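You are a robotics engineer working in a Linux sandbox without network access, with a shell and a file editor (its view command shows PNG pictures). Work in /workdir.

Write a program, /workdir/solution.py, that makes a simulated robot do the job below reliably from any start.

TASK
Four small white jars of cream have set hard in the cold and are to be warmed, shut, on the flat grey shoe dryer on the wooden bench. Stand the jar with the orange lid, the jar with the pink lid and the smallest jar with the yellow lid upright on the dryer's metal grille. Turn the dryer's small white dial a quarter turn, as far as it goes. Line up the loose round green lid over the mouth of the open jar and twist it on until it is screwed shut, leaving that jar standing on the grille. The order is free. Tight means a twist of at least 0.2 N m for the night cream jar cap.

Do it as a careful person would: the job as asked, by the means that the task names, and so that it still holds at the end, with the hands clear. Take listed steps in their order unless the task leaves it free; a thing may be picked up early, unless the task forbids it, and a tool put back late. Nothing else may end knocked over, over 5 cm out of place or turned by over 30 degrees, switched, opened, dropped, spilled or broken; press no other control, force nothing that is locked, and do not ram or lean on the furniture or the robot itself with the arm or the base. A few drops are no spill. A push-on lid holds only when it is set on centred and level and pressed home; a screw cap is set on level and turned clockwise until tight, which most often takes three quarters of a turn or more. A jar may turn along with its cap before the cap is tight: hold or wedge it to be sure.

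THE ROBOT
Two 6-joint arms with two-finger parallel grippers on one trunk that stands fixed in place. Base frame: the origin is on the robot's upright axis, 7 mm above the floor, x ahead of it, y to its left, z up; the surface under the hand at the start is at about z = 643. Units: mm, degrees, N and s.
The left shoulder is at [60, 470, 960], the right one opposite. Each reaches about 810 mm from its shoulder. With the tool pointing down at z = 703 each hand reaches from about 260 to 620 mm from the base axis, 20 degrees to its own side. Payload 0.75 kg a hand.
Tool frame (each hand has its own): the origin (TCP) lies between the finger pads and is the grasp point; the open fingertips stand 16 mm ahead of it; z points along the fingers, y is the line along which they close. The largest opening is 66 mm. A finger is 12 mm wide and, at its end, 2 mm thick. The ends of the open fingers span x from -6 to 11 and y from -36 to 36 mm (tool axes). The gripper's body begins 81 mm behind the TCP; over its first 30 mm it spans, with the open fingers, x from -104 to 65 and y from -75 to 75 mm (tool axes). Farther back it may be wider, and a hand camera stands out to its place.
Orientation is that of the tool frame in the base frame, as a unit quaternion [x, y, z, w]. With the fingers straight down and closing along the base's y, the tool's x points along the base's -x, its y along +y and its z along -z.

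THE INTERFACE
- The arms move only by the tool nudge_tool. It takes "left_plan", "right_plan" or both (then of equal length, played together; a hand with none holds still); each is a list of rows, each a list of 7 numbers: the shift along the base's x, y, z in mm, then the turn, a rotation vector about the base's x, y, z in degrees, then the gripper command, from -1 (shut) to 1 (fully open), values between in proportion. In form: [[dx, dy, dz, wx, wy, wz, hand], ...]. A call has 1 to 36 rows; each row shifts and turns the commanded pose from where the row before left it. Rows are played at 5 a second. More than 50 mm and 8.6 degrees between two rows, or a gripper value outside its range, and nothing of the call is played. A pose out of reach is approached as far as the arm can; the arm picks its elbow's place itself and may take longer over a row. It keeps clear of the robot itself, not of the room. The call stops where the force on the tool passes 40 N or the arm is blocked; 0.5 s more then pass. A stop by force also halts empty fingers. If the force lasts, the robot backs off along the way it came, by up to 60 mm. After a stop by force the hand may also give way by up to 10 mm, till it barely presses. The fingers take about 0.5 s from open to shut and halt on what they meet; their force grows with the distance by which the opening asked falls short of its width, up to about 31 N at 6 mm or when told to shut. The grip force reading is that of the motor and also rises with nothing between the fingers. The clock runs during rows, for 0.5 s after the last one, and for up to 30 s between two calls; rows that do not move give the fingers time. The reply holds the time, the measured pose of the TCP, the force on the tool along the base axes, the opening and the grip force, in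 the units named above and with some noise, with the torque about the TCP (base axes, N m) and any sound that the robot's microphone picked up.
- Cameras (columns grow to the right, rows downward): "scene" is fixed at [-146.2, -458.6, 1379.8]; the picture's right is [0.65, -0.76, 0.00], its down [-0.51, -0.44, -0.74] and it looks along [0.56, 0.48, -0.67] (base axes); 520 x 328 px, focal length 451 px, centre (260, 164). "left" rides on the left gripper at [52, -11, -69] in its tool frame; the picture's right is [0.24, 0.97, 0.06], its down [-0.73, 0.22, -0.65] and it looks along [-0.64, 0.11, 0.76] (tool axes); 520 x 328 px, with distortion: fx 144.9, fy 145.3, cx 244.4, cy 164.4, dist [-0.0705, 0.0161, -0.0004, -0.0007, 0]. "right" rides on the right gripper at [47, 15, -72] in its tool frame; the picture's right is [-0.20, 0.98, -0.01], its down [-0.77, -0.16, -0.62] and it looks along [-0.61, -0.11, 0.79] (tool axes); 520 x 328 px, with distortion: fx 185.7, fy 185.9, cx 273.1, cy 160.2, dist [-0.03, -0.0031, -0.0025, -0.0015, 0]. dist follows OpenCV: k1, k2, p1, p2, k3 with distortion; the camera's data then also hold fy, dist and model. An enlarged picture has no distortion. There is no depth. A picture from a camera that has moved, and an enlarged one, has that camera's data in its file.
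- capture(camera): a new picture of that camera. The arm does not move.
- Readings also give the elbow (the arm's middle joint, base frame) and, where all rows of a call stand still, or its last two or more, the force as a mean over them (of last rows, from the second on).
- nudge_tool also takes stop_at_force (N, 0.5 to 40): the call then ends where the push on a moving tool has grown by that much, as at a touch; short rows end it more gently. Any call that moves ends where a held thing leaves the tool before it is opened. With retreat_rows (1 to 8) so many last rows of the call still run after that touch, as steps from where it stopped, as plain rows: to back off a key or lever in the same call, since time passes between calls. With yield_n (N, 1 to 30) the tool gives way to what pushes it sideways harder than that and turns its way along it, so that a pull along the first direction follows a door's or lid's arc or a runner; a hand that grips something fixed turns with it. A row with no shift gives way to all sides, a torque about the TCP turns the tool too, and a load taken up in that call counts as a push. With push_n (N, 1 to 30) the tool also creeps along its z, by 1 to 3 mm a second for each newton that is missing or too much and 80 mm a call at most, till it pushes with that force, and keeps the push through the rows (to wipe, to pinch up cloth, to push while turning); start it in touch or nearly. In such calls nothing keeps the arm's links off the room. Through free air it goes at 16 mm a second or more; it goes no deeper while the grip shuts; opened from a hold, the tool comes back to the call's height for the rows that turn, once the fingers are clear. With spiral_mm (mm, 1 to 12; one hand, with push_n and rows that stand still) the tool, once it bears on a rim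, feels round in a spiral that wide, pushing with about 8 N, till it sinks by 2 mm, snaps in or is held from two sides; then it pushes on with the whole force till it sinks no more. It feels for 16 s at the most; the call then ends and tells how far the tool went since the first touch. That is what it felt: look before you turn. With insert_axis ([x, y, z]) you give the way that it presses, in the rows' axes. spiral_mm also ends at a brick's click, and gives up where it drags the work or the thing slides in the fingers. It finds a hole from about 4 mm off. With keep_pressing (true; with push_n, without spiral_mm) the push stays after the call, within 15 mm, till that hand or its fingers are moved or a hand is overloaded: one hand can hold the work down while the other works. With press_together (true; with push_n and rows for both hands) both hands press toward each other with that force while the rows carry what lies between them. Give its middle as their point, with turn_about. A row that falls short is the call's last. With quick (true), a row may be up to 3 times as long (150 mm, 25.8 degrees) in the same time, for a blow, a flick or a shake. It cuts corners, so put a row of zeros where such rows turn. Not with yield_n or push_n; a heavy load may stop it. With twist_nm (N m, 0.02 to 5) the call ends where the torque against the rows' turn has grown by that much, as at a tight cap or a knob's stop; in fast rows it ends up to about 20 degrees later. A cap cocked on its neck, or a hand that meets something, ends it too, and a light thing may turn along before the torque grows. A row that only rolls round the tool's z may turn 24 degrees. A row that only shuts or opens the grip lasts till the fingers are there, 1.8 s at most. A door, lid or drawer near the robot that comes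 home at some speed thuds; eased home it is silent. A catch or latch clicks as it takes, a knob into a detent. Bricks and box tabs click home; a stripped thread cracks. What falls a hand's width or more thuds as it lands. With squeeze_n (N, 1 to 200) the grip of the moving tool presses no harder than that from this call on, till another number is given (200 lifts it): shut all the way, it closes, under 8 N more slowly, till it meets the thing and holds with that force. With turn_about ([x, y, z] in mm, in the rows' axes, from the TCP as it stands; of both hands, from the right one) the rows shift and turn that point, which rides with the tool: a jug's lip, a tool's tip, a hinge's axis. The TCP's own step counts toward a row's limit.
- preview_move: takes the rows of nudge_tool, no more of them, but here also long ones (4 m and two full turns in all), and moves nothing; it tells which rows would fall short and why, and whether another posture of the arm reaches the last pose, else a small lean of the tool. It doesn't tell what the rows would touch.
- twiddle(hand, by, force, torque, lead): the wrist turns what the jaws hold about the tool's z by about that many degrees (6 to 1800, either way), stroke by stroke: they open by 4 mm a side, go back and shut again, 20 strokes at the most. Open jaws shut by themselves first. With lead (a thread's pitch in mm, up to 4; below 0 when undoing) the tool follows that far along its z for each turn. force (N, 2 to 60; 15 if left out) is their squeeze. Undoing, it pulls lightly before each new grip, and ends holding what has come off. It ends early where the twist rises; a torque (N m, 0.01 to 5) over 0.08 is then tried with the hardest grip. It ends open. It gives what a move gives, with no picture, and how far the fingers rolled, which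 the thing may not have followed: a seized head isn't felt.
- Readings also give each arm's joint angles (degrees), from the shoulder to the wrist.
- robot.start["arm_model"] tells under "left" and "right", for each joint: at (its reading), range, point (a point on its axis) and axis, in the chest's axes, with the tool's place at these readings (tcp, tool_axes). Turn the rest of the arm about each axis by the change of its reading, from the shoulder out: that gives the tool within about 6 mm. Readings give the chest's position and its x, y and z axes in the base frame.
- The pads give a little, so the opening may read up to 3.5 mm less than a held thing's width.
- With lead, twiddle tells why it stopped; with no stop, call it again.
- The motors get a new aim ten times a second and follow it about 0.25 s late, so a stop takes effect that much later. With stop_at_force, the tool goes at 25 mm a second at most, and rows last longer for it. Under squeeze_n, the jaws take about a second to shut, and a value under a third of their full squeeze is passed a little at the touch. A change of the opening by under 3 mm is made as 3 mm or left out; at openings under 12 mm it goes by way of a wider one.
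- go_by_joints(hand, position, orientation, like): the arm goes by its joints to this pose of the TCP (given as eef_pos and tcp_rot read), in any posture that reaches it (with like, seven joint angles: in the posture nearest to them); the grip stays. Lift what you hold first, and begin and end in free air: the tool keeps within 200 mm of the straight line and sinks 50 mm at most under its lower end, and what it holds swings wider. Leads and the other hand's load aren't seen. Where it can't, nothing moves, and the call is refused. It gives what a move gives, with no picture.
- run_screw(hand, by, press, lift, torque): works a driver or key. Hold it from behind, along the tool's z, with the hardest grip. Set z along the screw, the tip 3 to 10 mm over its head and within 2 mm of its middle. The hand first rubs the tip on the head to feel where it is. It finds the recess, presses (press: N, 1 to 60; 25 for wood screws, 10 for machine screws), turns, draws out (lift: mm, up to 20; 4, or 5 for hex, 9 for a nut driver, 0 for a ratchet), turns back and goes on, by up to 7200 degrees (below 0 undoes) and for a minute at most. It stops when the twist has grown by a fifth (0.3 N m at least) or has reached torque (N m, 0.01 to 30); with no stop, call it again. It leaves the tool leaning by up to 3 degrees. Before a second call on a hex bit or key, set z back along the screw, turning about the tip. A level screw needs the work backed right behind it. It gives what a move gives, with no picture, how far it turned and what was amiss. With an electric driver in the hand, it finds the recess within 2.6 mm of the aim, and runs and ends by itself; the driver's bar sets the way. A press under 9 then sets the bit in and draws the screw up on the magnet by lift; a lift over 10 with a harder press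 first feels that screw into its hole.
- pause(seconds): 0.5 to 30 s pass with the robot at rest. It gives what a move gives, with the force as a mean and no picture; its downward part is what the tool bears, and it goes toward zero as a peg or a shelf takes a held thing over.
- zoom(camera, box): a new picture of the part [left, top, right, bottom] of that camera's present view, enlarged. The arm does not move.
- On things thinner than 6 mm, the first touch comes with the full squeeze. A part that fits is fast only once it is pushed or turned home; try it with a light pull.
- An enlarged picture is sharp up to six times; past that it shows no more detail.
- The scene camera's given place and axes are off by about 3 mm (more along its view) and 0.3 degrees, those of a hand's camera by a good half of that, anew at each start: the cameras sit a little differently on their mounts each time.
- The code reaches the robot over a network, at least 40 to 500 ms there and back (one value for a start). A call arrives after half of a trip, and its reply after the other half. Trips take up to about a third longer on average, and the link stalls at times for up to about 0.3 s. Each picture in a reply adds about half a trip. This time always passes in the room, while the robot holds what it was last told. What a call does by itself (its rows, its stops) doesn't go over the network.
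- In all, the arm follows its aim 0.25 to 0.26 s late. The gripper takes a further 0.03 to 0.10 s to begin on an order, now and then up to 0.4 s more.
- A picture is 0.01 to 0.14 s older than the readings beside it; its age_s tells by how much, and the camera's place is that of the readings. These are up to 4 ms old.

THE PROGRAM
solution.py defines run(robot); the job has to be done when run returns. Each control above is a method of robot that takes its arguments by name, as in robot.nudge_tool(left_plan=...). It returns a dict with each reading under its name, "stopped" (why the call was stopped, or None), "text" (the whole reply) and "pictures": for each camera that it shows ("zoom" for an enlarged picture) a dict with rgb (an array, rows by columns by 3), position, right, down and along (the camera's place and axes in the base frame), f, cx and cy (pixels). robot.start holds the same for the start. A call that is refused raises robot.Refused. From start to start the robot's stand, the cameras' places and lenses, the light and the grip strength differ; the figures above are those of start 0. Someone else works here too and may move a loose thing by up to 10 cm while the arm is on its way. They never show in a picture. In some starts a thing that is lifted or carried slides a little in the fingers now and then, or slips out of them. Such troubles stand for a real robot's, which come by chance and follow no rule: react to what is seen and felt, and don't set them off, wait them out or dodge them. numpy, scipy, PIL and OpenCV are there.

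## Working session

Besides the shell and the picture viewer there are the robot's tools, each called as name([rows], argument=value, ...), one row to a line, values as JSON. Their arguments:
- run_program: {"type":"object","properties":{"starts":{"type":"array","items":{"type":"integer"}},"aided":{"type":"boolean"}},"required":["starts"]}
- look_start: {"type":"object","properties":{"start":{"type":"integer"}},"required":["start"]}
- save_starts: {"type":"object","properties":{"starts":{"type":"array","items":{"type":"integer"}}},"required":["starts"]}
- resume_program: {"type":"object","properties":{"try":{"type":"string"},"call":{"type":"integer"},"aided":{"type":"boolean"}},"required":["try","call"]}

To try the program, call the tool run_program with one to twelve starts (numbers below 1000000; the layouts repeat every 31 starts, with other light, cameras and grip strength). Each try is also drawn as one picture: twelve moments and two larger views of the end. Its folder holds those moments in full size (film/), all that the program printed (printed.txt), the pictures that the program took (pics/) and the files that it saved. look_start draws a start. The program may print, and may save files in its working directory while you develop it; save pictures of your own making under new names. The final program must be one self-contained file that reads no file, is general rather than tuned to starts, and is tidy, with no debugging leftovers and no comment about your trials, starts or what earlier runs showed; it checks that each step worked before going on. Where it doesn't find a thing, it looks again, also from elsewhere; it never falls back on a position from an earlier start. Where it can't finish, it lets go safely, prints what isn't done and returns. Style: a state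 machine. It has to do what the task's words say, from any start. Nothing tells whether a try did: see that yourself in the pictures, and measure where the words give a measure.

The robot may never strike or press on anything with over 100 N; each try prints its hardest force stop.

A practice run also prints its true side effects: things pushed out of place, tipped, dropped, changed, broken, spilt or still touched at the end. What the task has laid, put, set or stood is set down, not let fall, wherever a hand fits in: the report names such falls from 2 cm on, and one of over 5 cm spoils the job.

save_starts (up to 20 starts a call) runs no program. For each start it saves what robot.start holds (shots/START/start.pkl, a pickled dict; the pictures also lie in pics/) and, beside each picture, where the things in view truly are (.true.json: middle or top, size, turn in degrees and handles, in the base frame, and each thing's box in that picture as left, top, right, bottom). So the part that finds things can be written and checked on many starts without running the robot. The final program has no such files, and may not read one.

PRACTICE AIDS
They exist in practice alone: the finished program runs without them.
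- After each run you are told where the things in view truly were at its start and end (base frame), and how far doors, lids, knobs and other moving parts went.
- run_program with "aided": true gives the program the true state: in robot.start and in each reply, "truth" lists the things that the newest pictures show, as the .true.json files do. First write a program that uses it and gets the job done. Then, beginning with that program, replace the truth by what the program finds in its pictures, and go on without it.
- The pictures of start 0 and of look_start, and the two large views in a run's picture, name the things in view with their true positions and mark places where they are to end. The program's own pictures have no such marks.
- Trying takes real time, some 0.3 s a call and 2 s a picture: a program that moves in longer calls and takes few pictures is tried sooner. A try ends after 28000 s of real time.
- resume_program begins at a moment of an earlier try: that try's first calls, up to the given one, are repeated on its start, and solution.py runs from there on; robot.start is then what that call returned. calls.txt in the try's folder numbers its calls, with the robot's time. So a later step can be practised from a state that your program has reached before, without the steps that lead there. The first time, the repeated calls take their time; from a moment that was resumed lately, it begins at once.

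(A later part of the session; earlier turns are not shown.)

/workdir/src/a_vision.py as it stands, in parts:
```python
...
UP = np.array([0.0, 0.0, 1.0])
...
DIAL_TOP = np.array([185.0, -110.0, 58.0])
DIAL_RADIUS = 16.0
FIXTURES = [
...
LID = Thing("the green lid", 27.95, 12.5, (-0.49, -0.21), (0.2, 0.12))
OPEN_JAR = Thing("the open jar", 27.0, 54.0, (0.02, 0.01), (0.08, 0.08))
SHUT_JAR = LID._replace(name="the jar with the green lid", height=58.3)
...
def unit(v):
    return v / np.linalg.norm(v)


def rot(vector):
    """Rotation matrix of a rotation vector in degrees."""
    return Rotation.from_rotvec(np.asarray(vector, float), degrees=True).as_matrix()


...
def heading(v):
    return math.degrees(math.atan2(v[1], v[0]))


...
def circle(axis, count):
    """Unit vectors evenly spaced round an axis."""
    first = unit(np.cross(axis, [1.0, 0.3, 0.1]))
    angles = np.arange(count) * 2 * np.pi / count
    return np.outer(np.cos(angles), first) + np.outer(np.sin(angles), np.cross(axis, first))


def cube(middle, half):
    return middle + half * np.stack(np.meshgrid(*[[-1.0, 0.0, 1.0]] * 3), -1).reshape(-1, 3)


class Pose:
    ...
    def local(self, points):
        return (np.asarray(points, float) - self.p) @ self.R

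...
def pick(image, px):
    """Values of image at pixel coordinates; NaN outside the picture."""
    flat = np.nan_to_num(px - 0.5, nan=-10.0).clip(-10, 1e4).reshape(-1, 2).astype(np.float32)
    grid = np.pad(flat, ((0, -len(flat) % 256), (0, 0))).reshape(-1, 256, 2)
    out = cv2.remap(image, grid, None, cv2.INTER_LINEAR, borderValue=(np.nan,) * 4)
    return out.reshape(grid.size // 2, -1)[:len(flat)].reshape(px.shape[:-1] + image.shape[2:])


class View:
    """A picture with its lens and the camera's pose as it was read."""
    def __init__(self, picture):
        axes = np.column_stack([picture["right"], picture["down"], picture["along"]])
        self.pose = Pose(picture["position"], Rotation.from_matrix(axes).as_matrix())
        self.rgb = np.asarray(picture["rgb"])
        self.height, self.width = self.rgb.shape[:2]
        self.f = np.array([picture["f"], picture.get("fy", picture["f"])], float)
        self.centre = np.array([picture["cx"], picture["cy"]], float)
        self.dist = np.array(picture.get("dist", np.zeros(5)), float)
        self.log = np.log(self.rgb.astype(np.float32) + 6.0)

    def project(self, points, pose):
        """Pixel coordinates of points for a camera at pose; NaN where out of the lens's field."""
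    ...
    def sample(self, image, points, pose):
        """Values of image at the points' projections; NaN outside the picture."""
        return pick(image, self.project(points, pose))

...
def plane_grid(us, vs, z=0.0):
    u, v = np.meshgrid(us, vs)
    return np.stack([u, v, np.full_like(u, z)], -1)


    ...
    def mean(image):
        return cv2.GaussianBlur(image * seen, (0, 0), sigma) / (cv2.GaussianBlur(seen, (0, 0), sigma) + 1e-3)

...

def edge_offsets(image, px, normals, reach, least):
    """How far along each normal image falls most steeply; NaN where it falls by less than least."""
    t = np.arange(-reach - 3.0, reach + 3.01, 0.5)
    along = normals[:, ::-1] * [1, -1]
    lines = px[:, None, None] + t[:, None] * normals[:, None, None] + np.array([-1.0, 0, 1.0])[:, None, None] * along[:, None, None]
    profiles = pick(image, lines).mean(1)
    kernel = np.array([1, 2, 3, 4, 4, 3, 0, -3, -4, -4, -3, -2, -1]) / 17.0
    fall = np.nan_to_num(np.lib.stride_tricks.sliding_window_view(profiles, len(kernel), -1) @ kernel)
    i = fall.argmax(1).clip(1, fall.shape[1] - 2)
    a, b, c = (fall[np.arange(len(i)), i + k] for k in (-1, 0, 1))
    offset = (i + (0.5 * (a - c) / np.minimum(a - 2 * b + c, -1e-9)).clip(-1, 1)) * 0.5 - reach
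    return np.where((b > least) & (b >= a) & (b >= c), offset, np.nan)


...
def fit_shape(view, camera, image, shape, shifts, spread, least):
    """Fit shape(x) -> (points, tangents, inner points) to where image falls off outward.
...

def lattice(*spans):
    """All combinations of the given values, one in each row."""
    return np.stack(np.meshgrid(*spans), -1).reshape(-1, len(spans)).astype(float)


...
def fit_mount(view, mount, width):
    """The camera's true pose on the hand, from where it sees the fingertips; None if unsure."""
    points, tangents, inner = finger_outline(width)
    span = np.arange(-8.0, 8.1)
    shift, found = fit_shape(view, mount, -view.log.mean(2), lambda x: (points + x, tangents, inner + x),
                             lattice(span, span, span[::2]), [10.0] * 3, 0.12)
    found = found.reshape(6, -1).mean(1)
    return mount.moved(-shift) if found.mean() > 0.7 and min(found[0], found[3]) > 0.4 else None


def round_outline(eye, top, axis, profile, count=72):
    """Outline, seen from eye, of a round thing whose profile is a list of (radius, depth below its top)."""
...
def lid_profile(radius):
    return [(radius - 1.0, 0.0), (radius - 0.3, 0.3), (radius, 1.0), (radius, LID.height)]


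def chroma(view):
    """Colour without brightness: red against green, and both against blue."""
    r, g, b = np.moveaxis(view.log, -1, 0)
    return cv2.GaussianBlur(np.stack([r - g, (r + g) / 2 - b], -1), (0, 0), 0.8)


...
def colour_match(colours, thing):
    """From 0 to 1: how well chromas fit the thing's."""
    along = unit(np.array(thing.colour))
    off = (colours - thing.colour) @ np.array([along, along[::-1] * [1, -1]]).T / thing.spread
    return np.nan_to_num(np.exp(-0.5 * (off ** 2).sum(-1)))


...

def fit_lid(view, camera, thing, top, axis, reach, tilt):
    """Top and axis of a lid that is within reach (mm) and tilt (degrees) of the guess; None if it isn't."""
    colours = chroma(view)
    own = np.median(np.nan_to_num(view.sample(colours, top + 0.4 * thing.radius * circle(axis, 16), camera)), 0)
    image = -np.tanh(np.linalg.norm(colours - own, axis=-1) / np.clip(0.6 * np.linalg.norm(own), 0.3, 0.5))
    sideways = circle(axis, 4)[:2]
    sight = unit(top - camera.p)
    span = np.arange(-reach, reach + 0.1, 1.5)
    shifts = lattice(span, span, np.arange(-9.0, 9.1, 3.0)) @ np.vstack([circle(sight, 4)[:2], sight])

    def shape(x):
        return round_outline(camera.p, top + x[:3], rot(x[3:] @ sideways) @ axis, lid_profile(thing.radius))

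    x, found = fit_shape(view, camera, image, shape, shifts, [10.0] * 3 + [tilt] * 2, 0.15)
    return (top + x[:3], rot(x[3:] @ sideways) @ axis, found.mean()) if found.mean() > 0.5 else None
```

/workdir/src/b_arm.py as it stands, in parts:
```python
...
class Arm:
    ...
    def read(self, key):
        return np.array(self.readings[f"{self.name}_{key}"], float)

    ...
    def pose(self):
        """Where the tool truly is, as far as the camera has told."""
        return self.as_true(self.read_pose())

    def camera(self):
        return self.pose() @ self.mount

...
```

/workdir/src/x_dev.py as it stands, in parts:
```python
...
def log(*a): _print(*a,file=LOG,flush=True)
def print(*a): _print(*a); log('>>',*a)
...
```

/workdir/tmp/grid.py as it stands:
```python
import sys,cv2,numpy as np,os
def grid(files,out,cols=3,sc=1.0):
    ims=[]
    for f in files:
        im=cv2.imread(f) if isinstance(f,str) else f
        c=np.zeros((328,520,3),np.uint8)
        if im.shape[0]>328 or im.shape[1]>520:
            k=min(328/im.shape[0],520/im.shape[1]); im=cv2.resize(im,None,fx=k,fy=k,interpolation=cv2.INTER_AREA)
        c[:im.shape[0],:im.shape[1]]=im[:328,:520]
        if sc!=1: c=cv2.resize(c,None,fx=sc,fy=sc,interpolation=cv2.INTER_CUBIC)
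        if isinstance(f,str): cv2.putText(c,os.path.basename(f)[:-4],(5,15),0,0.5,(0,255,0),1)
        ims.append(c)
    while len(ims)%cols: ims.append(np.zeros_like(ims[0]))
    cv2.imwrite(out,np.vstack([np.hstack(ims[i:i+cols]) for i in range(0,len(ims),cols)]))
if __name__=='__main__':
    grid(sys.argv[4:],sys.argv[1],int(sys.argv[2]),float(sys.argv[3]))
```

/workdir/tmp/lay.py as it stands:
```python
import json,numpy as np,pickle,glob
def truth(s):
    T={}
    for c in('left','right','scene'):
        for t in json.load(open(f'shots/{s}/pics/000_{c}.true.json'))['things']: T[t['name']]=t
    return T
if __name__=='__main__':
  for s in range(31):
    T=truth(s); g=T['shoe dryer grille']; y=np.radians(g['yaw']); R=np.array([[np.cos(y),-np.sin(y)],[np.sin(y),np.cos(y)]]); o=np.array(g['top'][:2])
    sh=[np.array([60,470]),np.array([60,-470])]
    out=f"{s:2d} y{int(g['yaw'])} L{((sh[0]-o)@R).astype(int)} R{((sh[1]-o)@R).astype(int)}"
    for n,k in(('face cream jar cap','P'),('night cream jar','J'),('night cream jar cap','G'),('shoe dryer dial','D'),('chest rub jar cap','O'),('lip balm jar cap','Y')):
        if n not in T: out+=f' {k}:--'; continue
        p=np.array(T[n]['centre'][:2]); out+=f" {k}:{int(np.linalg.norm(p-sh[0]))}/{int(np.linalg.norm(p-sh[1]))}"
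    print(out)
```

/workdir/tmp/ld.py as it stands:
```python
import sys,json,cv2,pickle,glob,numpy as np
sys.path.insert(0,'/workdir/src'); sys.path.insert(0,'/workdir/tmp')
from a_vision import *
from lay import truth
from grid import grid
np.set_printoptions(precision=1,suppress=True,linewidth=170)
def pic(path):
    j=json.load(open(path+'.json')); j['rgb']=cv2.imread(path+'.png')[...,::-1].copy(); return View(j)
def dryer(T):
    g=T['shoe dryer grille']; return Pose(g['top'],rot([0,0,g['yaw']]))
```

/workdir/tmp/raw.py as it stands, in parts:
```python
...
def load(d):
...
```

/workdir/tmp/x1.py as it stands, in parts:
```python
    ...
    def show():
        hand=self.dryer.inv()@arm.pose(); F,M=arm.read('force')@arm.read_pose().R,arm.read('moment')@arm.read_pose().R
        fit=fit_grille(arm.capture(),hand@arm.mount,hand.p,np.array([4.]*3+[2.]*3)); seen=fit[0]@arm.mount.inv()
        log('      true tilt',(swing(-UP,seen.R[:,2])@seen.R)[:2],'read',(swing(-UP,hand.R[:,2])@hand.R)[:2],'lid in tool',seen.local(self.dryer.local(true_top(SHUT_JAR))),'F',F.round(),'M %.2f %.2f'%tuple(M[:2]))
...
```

View /workdir/tmp/g.png

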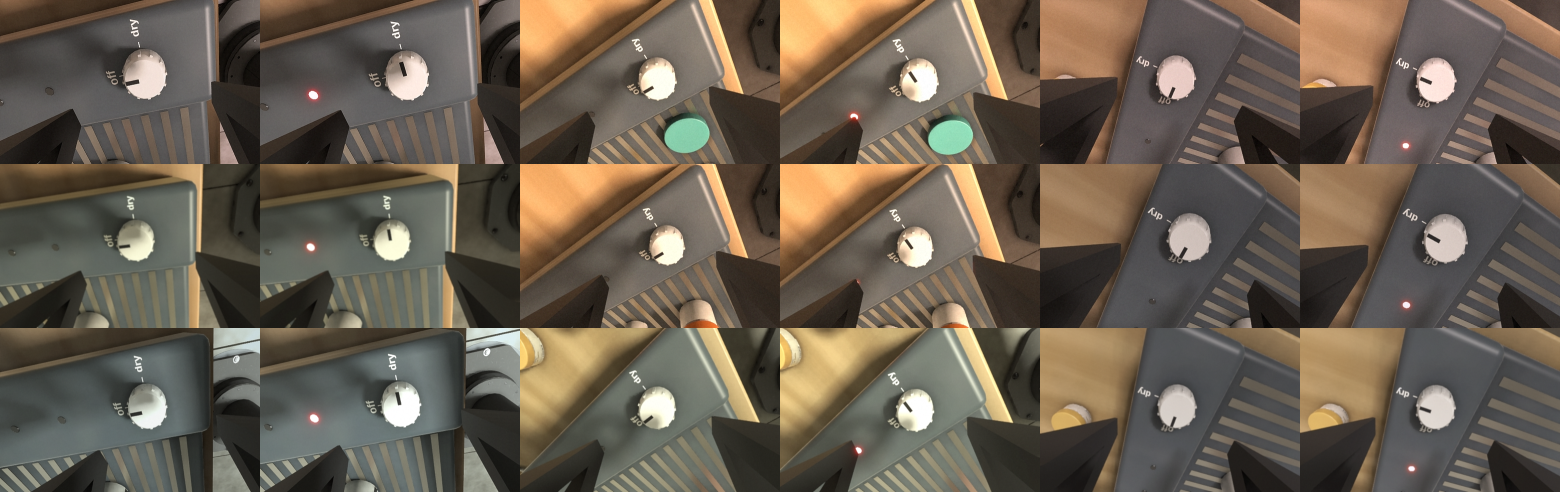

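```bash
cd /workdir && cat >> src/a_vision.py <<'E'


def spot_mouth(view, camera, tops):
    """For each of the places, how much it looks like the open jar's even grey top within its white rim."""
    light = cv2.GaussianBlur(view.log.mean(2), (0, 0), 0.7)
    around = circle(UP, 20)
    facing = (camera.p - tops)[:, :2] @ around[:, :2].T
    near = facing > 0.3 * facing.max(1, keepdims=True)

    def ring(radius, depth=0.0):
        return view.sample(light, tops[:, None] + around * radius - UP * depth, camera)

    inside = np.hstack([ring(MOUTH_RADIUS - 3.0), ring(MOUTH_RADIUS / 2)])
    own = np.median(inside, 1, keepdims=True)
    even = np.nan_to_num(np.exp(-0.5 * ((inside - own) / 0.08) ** 2)).mean(1)
    white = np.nan_to_num(np.tanh((np.maximum(ring(25.0, 1.5), ring(26.0, 9.0)) - own) / 0.2))
    other = np.nan_to_num(np.tanh(np.abs(ring(MOUTH_RADIUS + 4.0) - own) / 0.15))
    return even * ((white * near).sum(1) / near.sum(1).clip(1)).clip(0) * other.mean(1)


def fit_mouth(view, camera, top):
    """The middle of the open jar's top, which is within a few mm of the guess; None if it isn't."""
    around = circle(UP, 72)
    near = around @ (camera.p - top) > MOUTH_RADIUS

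    def shape(x):
        rim = top + x + around * MOUTH_RADIUS
        return rim, np.cross(UP, around), rim + around * np.where(near, 3.0, -3.0)[:, None]

    span = np.arange(-4.0, 4.1)
    x, found = fit_shape(view, camera, view.log.mean(2), shape, lattice(span, span, [-2, 0, 2]), [5.0, 5.0, 0.3], 0.05)
    return top + x if found.mean() > 0.5 else None


def fit_dial(view, camera, top):
    """The middle of the dial's top and the way that its black bar points; None if they don't show."""
    light, span = view.log.mean(2), np.arange(-15.0, 15.1)
    profile = [(DIAL_RADIUS - 0.7, 0.0), (DIAL_RADIUS - 0.7, 16.0)]
    x, found = fit_shape(view, camera, light, lambda x: round_outline(camera.p, top + x, UP, profile),
                         lattice(span, span, [0.0]), [10.0, 10.0, 0.3], 0.15)
    grid = lattice(span / 2 - 7.5, span / 2, [0.0])
    grid = lattice(*[np.arange(-13.0, 13.1, 0.25)] * 2, [0.0])
    grid = grid[np.linalg.norm(grid, axis=1) < 13.0]
    values = view.sample(light, (top + x + grid)[:, None], camera)[:, 0]
    bar = grid[values < np.median(values) - 0.7]
    if found.mean() < 0.4 or not 0.015 < len(bar) / len(grid) < 0.12:
        return None
    along = np.linalg.svd(bar - bar.mean(0), full_matrices=False)[2][0]
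    return top + x, along * np.sign(along @ bar.mean(0)), found.mean(), len(bar) / len(grid), bar.mean(0)
E
sed -i 's/^SHUT_JAR = .*/&\nMOUTH_RADIUS = 23.5/' src/a_vision.py
cat > tmp/t7.py <<'E'
from ld import *
import a_vision
rng=np.random.default_rng(0)
if len(sys.argv)>1: a_vision.MOUTH_RADIUS=float(sys.argv[1])
for f in sorted(glob.glob('runs/02[01]*/data.pkl')+glob.glob('runs/019*/data.pkl')):
    for e in pickle.load(open(f,'rb')):
        v=View(e['pic']); T=e['truth']
        if e['tag']=='spot':
            t=dryer(T).local(np.array(T['night cream jar']['centre'])+UP*27)
            far=np.linalg.norm(v.pose.p-t)>400
            tops=lattice(np.arange(-150,130,3.),np.arange(-160,160,3.),[54.]) if far else t+rng.uniform(-1,1,3)*[1,1,0]+lattice(*[np.arange(-30,31,2.)]*2,[0])
            s=spot_mouth(v,v.pose,tops); b=tops[s.argmax()]; o=s[np.linalg.norm(tops-t,axis=1)>15].max()
            r=None if far else fit_mouth(v,v.pose,b)
            print(f[5:16],'far' if far else '   ','%.2f %.2f'%(s.max(),o),b-t,r if r is None else r-t)
        if e['tag']=='dial' and len(sys.argv)==1:
            r=fit_dial(v,v.pose,DIAL_TOP+rng.uniform(-8,8,3)*[1,1,0])
            print('     dial',r and (r[0],round(90-heading(r[1]),1),round(90-heading(r[4]),1),round(float(r[2]),2),round(r[3],3)),T['shoe dryer dial']['now'])
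E
python3 tmp/t7.py
```

```text
019_start0/ far 0.55 0.46 [ 1.6 -4.6  0. ] None
019_start0/     0.78 0.78 [ 0.3 19.5  0. ] [-1.  21.  -2.4]
019_start0/     0.48 0.48 [-1.  20.6  0. ] [-1.1 20.5 -2.8]
019_start0/     0.66 0.66 [ 2.2 18.5  0. ] [-1.1 20.5 -2.5]
019_start0/     0.63 0.63 [ 0.9 18.6  0. ] [-1.4 20.6 -2.6]
019_start0/     0.32 0.32 [ 0.7 17.1  0. ] None
019_start0/     0.35 0.35 [-6.6 18.7  0. ] None
019_start0/     0.34 0.34 [-10.4  17.8   0. ] None
019_start0/     0.29 0.29 [ 1.2 30.3  0. ] None
019_start0/     0.36 0.36 [-9.8 29.8  0. ] None
019_start0/     0.25 0.25 [21.  26.4  0. ] None
019_start0/     0.41 0.41 [-9.6 25.8  0. ] None
019_start0/     0.29 0.23 [-13.6   0.1   0. ] None
     dial None 0.0
     dial None 1.1
     dial None 2.0
     dial None 2.8
     dial None 3.8
019_start2/ far 0.68 0.34 [ 1.7 -2.4  0. ] None
019_start2/     0.40 0.25 [-0.5 -1.2  0. ] [-2.3  0.4 -4.9]
     dial None 0.0
     dial None 90.0
020_start0/ far 0.55 0.45 [ 1.6 -4.6  0. ] None
020_start0/     0.74 0.37 [-0.2 -2.6  0. ] [-1.1  0.9 -2.5]
020_start0/     0.62 0.20 [ 0.2 -2.4  0. ] [-1.2  1.  -2.3]
020_start0/     0.65 0.32 [-0.6 -3.1  0. ] [-0.9  0.3 -2.4]
020_start0/     0.35 0.35 [-30.8  30.3   0. ] None
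     dial None 0.0
     dial None 88.9
020_start10 far 0.61 0.46 [ 2.3 -2.7  0. ] None
020_start10     0.66 0.35 [ 0.9 -2.1  0. ] [ 0.2 -0.  -2.5]
020_start10     0.58 0.32 [-0.   0.1  0. ] [ 0.   0.2 -2. ]
020_start10     0.56 0.28 [ 1.8 -1.5  0. ] [ 0.8  0.5 -2. ]
020_start10     0.65 0.32 [ 0.9 -2.8  0. ] [ 0.8 -0.3 -2. ]
020_start10     0.49 0.29 [ 0.9 -1.1  0. ] [ 0.7 -0.5 -2. ]
020_start10     0.52 0.28 [ 0.7 -3.   0. ] [ 0.6 -0.4 -1.2]
020_start10     0.59 0.32 [ 1.3 -1.1  0. ] [ 0.1 -0.  -2. ]
020_start10     0.50 0.26 [ 0.6 -2.   0. ] [ 1.  -1.2 -2.2]
020_start10     0.45 0.27 [ 0.6 -1.2  0. ] [ 0.4 -0.5 -1.7]
020_start10     0.51 0.30 [ 0.1 -2.1  0. ] [ 0.4 -0.2 -2.4]
020_start10     0.53 0.26 [ 1.1 -1.5  0. ] [ 1.2 -0.9 -2.5]
020_start10     0.56 0.35 [ 1.1 -1.6  0. ] [ 0.2 -0.1 -0.7]
020_start10     0.61 0.29 [ 0.5 -2.   0. ] [-0.2 -0.2 -2. ]
020_start10     0.61 0.25 [ 1.1 -1.3  0. ] [ 0.3 -0.5 -2. ]
020_start10     0.53 0.31 [-0.3 -0.1  0. ] [-0.2  0.2 -1.4]
     dial None 0.0
     dial None 90.0
020_start5/ far 0.66 0.35 [-1.6  1.5  0. ] None
020_start5/     0.28 0.22 [-2.4  0.2  0. ] [-0.1  0.8 -2.6]
     dial None 0.0
     dial None 90.0
020_start6/ far 0.67 0.41 [-0.7 -2.3  0. ] None
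020_start6/     0.61 0.15 [-1.1 -0.3  0. ] [-2.3  0.4 -3.8]
     dial None 0.0
     dial None 89.2
021_start10 far 0.61 0.46 [ 2.3 -2.7  0. ] None
021_start10     0.59 0.36 [ 0.6 -2.2  0. ] [ 0.3 -0.2 -3. ]
021_start10     0.63 0.30 [ 1.  -2.3  0. ] [-0.3  0.6 -1.2]
021_start10     0.72 0.30 [ 0.3 -2.5  0. ] [ 0.2  0.8 -2.1]
021_start10     0.33 0.33 [-29.1  23.3   0. ] None
021_start10     0.40 0.40 [-26.9  27.8   0. ] None
021_start10     0.71 0.42 [ 2. -1.  0.] [ 0.6  0.4 -2.7]
021_start10     0.55 0.29 [ 1.6 -0.5  0. ] [ 0.6  1.1 -2.7]
021_start10     0.65 0.36 [2.8 0.  0. ] [ 0.6  0.7 -2.5]
021_start10     0.37 0.37 [-27.   23.6   0. ] None
     dial None 0.0
     dial None 90.0
021_start13 far 0.71 0.40 [ 0.4 -2.6  0. ] None
021_start13     0.42 0.40 [ 2.7 -0.5  0. ] [ 1.7  0.4 -2. ]
     dial (array([ 182.8, -105.6,   40. ]), 0.2, -2.3, 0.74, 0.034) 0.0
     dial (array([ 183.3, -107.4,   44.6]), 90.1, 83.9, 0.61, 0.043) 90.0
021_start18 far 0.59 0.39 [ 2.  -1.7  0. ] None
021_start18     0.74 0.20 [ 0.2 -2.6  0. ] [-1.6 -1.4 -3.2]
     dial None 0.0
     dial None 90.0
021_start20 far 0.63 0.38 [-1.3  0.6  0. ] None
021_start20     0.24 0.24 [-29.  -13.8   0. ] None
     dial None 0.0
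     dial None 90.0
021_start36 far 0.62 0.45 [-1.6  1.5  0. ] None
021_start36     0.73 0.30 [ 1.1 -0.   0. ] [ 0.2  1.4 -2.9]
     dial (array([ 182.3, -105.8,   40.7]), -0.2, -3.0, 0.78, 0.029) 0.0
     dial (array([ 182.4, -105.5,   40.9]), 89.5, 78.8, 0.78, 0.041) 90.0
```

```bash
cd /workdir && cat > tmp/t8.py <<'E'
from ld import *
ims=[]
def rect(v,c,half,circles):
    s=np.linspace(-half,half,390); g=plane_grid(s+c[0],c[1]-s,c[2])
    im=np.nan_to_num(v.sample(v.rgb.astype(np.float32),g,v.pose))[...,::-1].astype(np.uint8).copy()
    for r in circles:
        for a in range(0,360,10): cv2.circle(im,(int(195+r*195/half*np.cos(np.radians(a))),int(195+r*195/half*np.sin(np.radians(a)))),1,(0,0,255),-1)
    ims.append(im)
for d,idx in (('020_start0',[2,4]),('021_start20',[1]),('021_start13',[1]),('021_start10',[4])):
    E=[e for e in pickle.load(open(f'runs/{d}/data.pkl','rb')) if e['tag']=='spot']
    for i in idx:
        e=E[i];T=e['truth']; rect(View(e['pic']),dryer(T).local(np.array(T['night cream jar']['centre'])+UP*27),45,[23])
for d in ('020_start0','021_start18','021_start20'):
    e=[e for e in pickle.load(open(f'runs/{d}/data.pkl','rb')) if e['tag']=='dial'][1]; rect(View(e['pic']),DIAL_TOP,25,[14])
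print(e['truth']['shoe dryer dial'])
cv2.imwrite('tmp/g.png',np.vstack([np.hstack(ims[:4]),np.hstack(ims[4:])]))
E
python3 tmp/t8.py
```

```text
{'name': 'shoe dryer dial', 'centre': [453.0, -425.0, 751.0], 'handles': [[453.0, -425.0, 752.0]], 'moves': 'turns', 'axis': [0.0, 0.0, -1.0], 'pivot': [453.0, -425.0, 741.0], 'now': 90.0, 'shut_open': [0.0, 90.0]}
```

View /workdir/tmp/g.png

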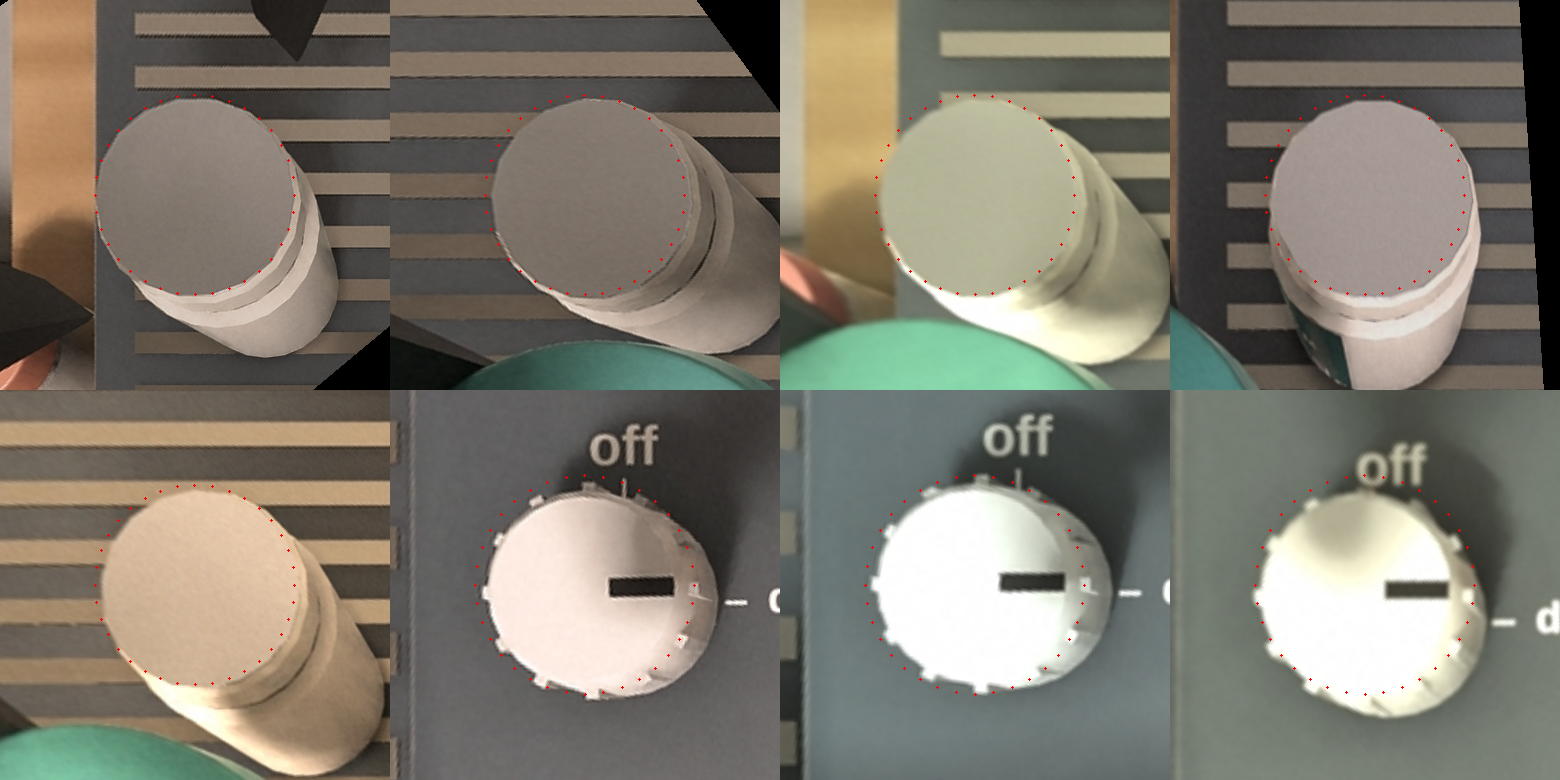

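```bash
cd /workdir && cat tmp/ed.py && cat > tmp/e6.py <<'E'
from ed import F
s=open('/workdir/src/a_vision.py').read()
a=s.index('def edge_offsets'); b=s.index('def lattice')
s=s[:a]+'''def fall(differences):
    """How much an image of one channel falls off, or how much one of three channels changes."""
    differences = np.nan_to_num(differences)
    return differences[..., 0] if differences.shape[-1] == 1 else np.sqrt((differences ** 2).mean(-1))


def edge_offsets(image, px, normals, reach, least):
    """How far along each normal image falls most steeply; NaN where it falls by less than least."""
    t = np.arange(-reach - 3.0, reach + 3.01, 0.5)[:, None]
    lines = [(px + normals[:, ::-1] * [side, -side])[:, None] + t * normals[:, None] for side in (-1.0, 0.0, 1.0)]
    profiles = pick(np.atleast_3d(image), np.array(lines)).mean(0)
    kernel = np.array([1, 2, 3, 4, 4, 3, 0, -3, -4, -4, -3, -2, -1]) / 17.0
    falls = fall(np.lib.stride_tricks.sliding_window_view(profiles, len(kernel), 1) @ kernel)
    i = falls.argmax(1).clip(1, falls.shape[1] - 2)
    a, b, c = (falls[np.arange(len(i)), i + k] for k in (-1, 0, 1))
    offset = (i + (0.5 * (a - c) / np.minimum(a - 2 * b + c, -1e-9)).clip(-1, 1)) * 0.5 - reach
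    return np.where((b > least) & (b >= a) & (b >= c), offset, np.nan)


def edge_pixels(view, camera, points, tangents, inner):
    """Pixels of points on an outline, and its normals there, pointing away from the inner points."""
    px = view.project(points, camera)
    normals = (view.project(points + 0.2 * tangents, camera) - px)[:, ::-1] * [1, -1]
    normals /= np.linalg.norm(normals, axis=1, keepdims=True) + 1e-12
    return px, normals * np.sign(((px - view.project(inner, camera)) * normals).sum(1))[:, None]


def fit_shape(view, camera, image, least, shape, shifts, spread):
    """Fit shape(x) -> (points, tangents, inner points) to where image falls off outward by least or more.

    The first three parameters shift the shape. The fit starts from the best of the given shifts and
    ends on the edges of the plain picture. Returns x and which points of the outline lie on an edge.
    """
    x = np.zeros(len(spread))
    points, tangents, inner = shape(x)
    mm = view.f[0] / max(camera.local(points)[:, 2].mean(), 30.0)
    smooth = np.atleast_3d(cv2.GaussianBlur(image, (0, 0), max(0.6 * mm, 0.5)))
    normals = edge_pixels(view, camera, points, tangents, inner)[1] * max(mm, 1.0)
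    px = view.project(points + shifts[:, None], camera)
    x[:3] = shifts[np.tanh(fall(pick(smooth, px - normals) - pick(smooth, px + normals)) / (2 * least)).mean(1).argmax()]
    for reach in (2.5, 1.4, 0.9, 0.4):
        if reach < 1.0:
            image, least = view.plain, 0.02
        px, normals = edge_pixels(view, camera, *shape(x))
        edges = px + normals * edge_offsets(image, px, normals, math.ceil(max(reach * mm, 2.0)), least)[:, None]

        def misses(x):
            return ((edges - view.project(shape(x)[0], camera)) * normals).sum(1) / mm

        def residuals(x):
            return np.r_[2.0 * soften(np.nan_to_num(misses(x)), max(reach / 5, 0.5 / mm)), x / spread]

        x = least_squares(residuals, x, max_nfev=15).x
    return x, np.abs(misses(x)) < max(1.2 / mm, 0.35)


'''+s[b:]
s=s.replace('''def cube(middle''','''def soften(misses, scale):
    """Residuals for a least-squares fit in which misses beyond scale count ever less."""
    return np.sign(misses) * scale * np.sqrt(np.log1p((misses / scale) ** 2))


def cube(middle''')
s=s.replace('''        self.log = np.log(self.rgb.astype(np.float32) + 6.0)
''','''        self.plain = self.rgb.astype(np.float32) / 255.0
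        self.log = np.log(self.rgb.astype(np.float32) + 6.0)
''')
s=s.replace('''-view.log.mean(2), lambda x: (points + x, tangents, inner + x),
                             lattice(span, span, span[::2]), [10.0] * 3, 0.12)''','''-view.log.mean(2), 0.12, lambda x: (points + x, tangents, inner + x),
                             lattice(span, span, span[::2]), [10.0] * 3)''')
s=s[:s.index('def fit_lid')]+'''def fit_lid(view, camera, thing, top, axis, reach, tilt):
    """Top and axis of a lid that is within reach (mm) and tilt (degrees) of the guess; None if it isn't."""
    colours = chroma(view)
    own = np.median(np.nan_to_num(view.sample(colours, top + 0.4 * thing.radius * circle(axis, 16), camera)), 0)
    image = -np.tanh(np.linalg.norm(colours - own, axis=-1) / np.clip(0.6 * np.linalg.norm(own), 0.3, 0.5))
    sideways = circle(axis, 4)[:2]
    sight = unit(top - camera.p)
    span = np.arange(-reach, reach + 0.1, 1.5)
    shifts = lattice(span, span, np.arange(-9.0, 9.1, 3.0)) @ np.vstack([circle(sight, 4)[:2], sight])

    def shape(x):
        return round_outline(camera.p, top + x[:3], rot(x[3:] @ sideways) @ axis, lid_profile(thing.radius))

    x, found = fit_shape(view, camera, image, 0.15, shape, shifts, [10.0] * 3 + [tilt] * 2)
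    return (top + x[:3], rot(x[3:] @ sideways) @ axis, found.mean()) if found.mean() > 0.5 else None


def spot_mouth(view, camera, cast, tops):
    """For each of the places, how much it looks like the open jar's even grey top in its white rim, up to 1."""
    image = cv2.GaussianBlur(view.log, (0, 0), 0.7)
    around = circle(UP, 20)

    def ring(radius, depth=0.0):
        return view.sample(image, tops[:, None] + around * radius - UP * depth, camera)

    inside = np.hstack([ring(MOUTH_RADIUS - 3.0), ring(MOUTH_RADIUS / 2)[:, ::2]])
    own = np.median(inside, 1, keepdims=True)
    even = (np.exp(-0.5 * (fall(inside - own) / 0.1) ** 2) * np.isfinite(own[..., 0])).mean(1)
    other = np.tanh(np.maximum(fall(ring(MOUTH_RADIUS + 2.5) - own), fall(ring(MOUTH_RADIUS + 6.0) - own)) / 0.15)
    white = np.tanh(np.nan_to_num(ring(25.0, 9.0) - own).mean((1, 2)) / 0.1)
    grey = colour_match(view.sample(chroma(view), tops[:, None] + 8.0 * around, camera).mean(1) - cast, OPEN_JAR)
    return even * other.mean(1) ** 2 * (0.7 + 0.3 * white) * grey


def fit_mouth(view, camera, top):
    """The middle of the open jar's top, which is within a few mm of the guess; None if it isn't."""
    span = np.arange(-5.0, 5.1)
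    x, found = fit_shape(view, camera, view.log, 0.05, lambda x: round_outline(camera.p, top + x, UP, [(MOUTH_RADIUS, 0.0)]),
                         lattice(span, span, [-2.0, 0.0, 2.0]), [5.0, 5.0, 1.0])
    return (top + x, found.mean()) if found.mean() > 0.4 else None


def fit_dial(view, camera, top):
    """The middle of the dial's top and the way that its black bar points; None if they don't show."""
    light, span = view.log.mean(2), np.arange(-15.0, 15.1)
    profile = [(DIAL_RADIUS - 1.5, 0.0), (DIAL_RADIUS + 0.7, 17.0)]
    x, found = fit_shape(view, camera, light, 0.15, lambda x: round_outline(camera.p, top + x, UP, profile),
                         lattice(span, span, [0.0]), [10.0, 10.0, 1.0])
    grid = lattice(*[np.arange(-11.0, 11.1, 0.2)] * 2, [0.0])
    grid = grid[np.linalg.norm(grid, axis=1) < 11.0]
    values = view.sample(light, top + x + grid, camera)
    bar = grid[values < np.median(values) - 0.7]
    if found.mean() < 0.3 or not 0.015 < len(bar) / len(grid) < 0.12:
        return None
    along = np.linalg.svd(bar - bar.mean(0), full_matrices=False)[2][0]
    return top + x, along * np.sign(along @ bar.mean(0)), found.mean(), len(bar) / len(grid), bar.mean(0)
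'''
s=s.replace('MOUTH_RADIUS = 23.5','MOUTH_RADIUS = 22.7').replace('DIAL_RADIUS = 16.0','DIAL_RADIUS = 14.0').replace('(0.02, 0.01), (0.08, 0.08)','(0.04, 0.06), (0.25, 0.15)')
open('/workdir/src/a_vision.py','w').write(s)
E
cp src/a_vision.py tmp/a_vision_v2.py; python3 tmp/e6.py
cat > tmp/t7.py <<'E'
from ld import *
rng=np.random.default_rng(0)
for f in sorted(glob.glob('runs/02[01]*/data.pkl')+glob.glob('runs/019*2/data.pkl')):
    out=f[5:16]
    for e in pickle.load(open(f,'rb')):
        v=View(e['pic']); T=e['truth']
        if e['tag']=='spot' and len(out)<330:
            t=dryer(T).local(np.array(T['night cream jar']['centre'])+UP*27)
            far=np.linalg.norm(v.pose.p-t)>400
            tops=lattice(np.arange(-150,130,3.),np.arange(-160,160,3.),[54.]) if far else t+rng.uniform(-1,1,3)*[1,1,0]+lattice(*[np.arange(-30,31,2.)]*2,[0])
            s=spot_mouth(v,v.pose,e['more'][0],tops); b=tops[s.argmax()]; o=s[np.linalg.norm(tops-t,axis=1)>15].max()
            r=None if far else fit_mouth(v,v.pose,b)
            out+=' | %.2f/%.2f d%.0f'%(s.max(),o,np.linalg.norm(b-t))+('' if far else ' None' if r is None else ' %s %.2f'%(r[0]-t,r[1]))
        if e['tag']=='dial':
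            r=fit_dial(v,v.pose,DIAL_TOP+rng.uniform(-8,8,3)*[1,1,0])
            out+='\n     dial '+str(r and (r[0]-DIAL_TOP,round(90-heading(r[1]),1),round(90-heading(r[4]),1),round(float(r[2]),2),round(r[3],3)))+str(T['shoe dryer dial']['now'])
    print(out)
E
python3 tmp/t7.py
```

```text
class F:
    def __init__(f,p): f.p='/workdir/src/'+p; f.s=open(f.p).read()
    def __enter__(f): return f
    def __exit__(f,e,*a):
        if e is None: open(f.p,'w').write(f.s)
    def rep(f,a,b):
        assert f.s.count(a)==1,(f.s.count(a),a)
        f.s=f.s.replace(a,b)
    def between(f,a,b,new):
        assert f.s.count(a)==1,(f.s.count(a),a)
        i=f.s.index(a); j=f.s.index(b,i+1) if b else len(f.s); f.s=f.s[:i]+new+f.s[j:]
019_start2/ | 0.81/0.41 d3 | 0.73/0.31 d5 [ 3.2 -1.3  0.9] 0.67
     dial (array([-1.2, -0.5, -0.9]), -0.1, 6.5, 0.69, 0.053)0.0
     dial (array([-1.6, -0.2, -0.7]), 88.9, 90.5, 0.62, 0.044)90.0
020_start0/ | 0.73/0.47 d2 | 0.61/0.27 d1 [ 0.5 -1.1  1. ] 0.81 | 0.54/0.20 d3 [ 0.3 -0.9  0.6] 0.76 | 0.53/0.26 d4 [ 0.6 -1.6  0.5] 0.74 | 0.56/0.25 d4 [ 1.8 -1.3  0.7] 0.72
     dial (array([-1. , -0.3, -0.6]), 0.0, 6.5, 0.54, 0.054)0.0
     dial (array([-1.3, -0.2, -0.5]), 88.0, 89.7, 0.53, 0.046)88.9
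020_start10 | 0.73/0.42 d3 | 0.70/0.33 d4 [ 1.3 -2.4  0.8] 0.79 | 0.64/0.30 d5 [ 1.  -2.1  0.6] 0.74 | 0.66/0.33 d3 [ 2.  -1.9  0.7] 0.72 | 0.72/0.34 d4 [ 2.2 -3.1  1.1] 0.76 | 0.62/0.38 d3 [ 1.9 -3.   0.3] 0.78 | 0.63/0.27 d5 [ 1.9 -2.9  1.2] 0.75 | 0.67/0.31 d3 [ 1.4 -2.6  1.1] 0.72 | 0.67/0.32 d6 [ 2.1 -3.7  0.2] 0.75 | 0.60/0.31 d2 [ 1.8 -3.1  0.8] 0.68
     dial (array([-1. , -0.1, -0.9]), -0.6, 4.3, 0.75, 0.045)0.0
     dial (array([-0.9, -1.5, -0.8]), 90.2, 91.9, 0.78, 0.038)90.0
020_start5/ | 0.78/0.43 d2 | 0.41/0.26 d3 [-0.1 -1.1  0.5] 0.58
     dial (array([-0.6,  0.3, -0.6]), -0.1, 3.3, 0.64, 0.046)0.0
     dial (array([-1.2, -0.5, -1. ]), 89.8, 94.6, 0.67, 0.04)90.0
020_start6/ | 0.80/0.39 d2 | 0.86/0.28 d3 [ 1.3 -0.8  0.3] 0.82
     dial (array([-0.9, -0.1, -0.8]), -0.2, 6.3, 0.67, 0.043)0.0
     dial (array([-0.6, -0.5, -0.9]), 88.4, 90.4, 0.51, 0.034)89.2
021_start10 | 0.73/0.42 d3 | 0.70/0.34 d4 [ 1.5 -2.7  0.5] 0.78 | 0.66/0.32 d2 [ 0.6 -1.6  1.2] 0.72 | 0.75/0.36 d2 [ 1.1 -1.7  0.6] 0.79 | 0.47/0.34 d4 [ 1.3 -1.2  0.3] 0.85 | 0.45/0.35 d4 [ 1.7 -1.1  0.4] 0.82 | 0.74/0.36 d3 [ 1.2 -1.9  1. ] 0.81 | 0.61/0.32 d2 [ 1.1 -1.   0.3] 0.82 | 0.67/0.32 d1 [ 1.2 -1.4  0.4] 0.78 | 0.45/0.30 d3 [ 2.  -0.8  0.3] 0.83
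     dial (array([-5.7, -3.4, -0.3]), 62.0, -22.2, 0.39, 0.076)0.0
     dial (array([-2.2,  3. , -0.4]), 108.4, 36.6, 0.42, 0.054)90.0
021_start13 | 0.89/0.40 d3 | 0.68/0.43 d3 [ 2.1 -1.8  1.1] 0.76
     dial (array([-0.6,  0.2, -0.5]), 0.1, 1.6, 0.57, 0.047)0.0
     dial (array([-0.4, -0.4, -0.4]), 89.7, 95.3, 0.56, 0.044)90.0
021_start18 | 0.65/0.49 d5 | 0.57/0.15 d4 [ 2.3 -1.8  1.3] 0.69
     dial (array([-0.7, -0.1, -0.8]), -0.3, 5.6, 0.61, 0.048)0.0
     dial (array([-1.3,  0.6, -0.8]), 89.2, 91.3, 0.6, 0.039)90.0
021_start20 | 0.83/0.40 d3 | 0.55/0.21 d2 [ 0.9 -0.9  0.2] 0.56
     dial (array([-1.4,  0.2, -1.3]), 0.8, 2.7, 0.75, 0.048)0.0
     dial (array([-1.8, -0.1, -1.2]), 89.9, 92.3, 0.76, 0.035)90.0
021_start36 | 0.76/0.38 d2 | 0.77/0.40 d2 [ 0.1 -1.4  1. ] 0.83
     dial (array([-0.9,  0.2, -0.9]), -0.0, 1.5, 0.62, 0.038)0.0
     dial (array([-0.8,  0.4, -1.1]), 89.8, 93.8, 0.64, 0.036)90.0
```

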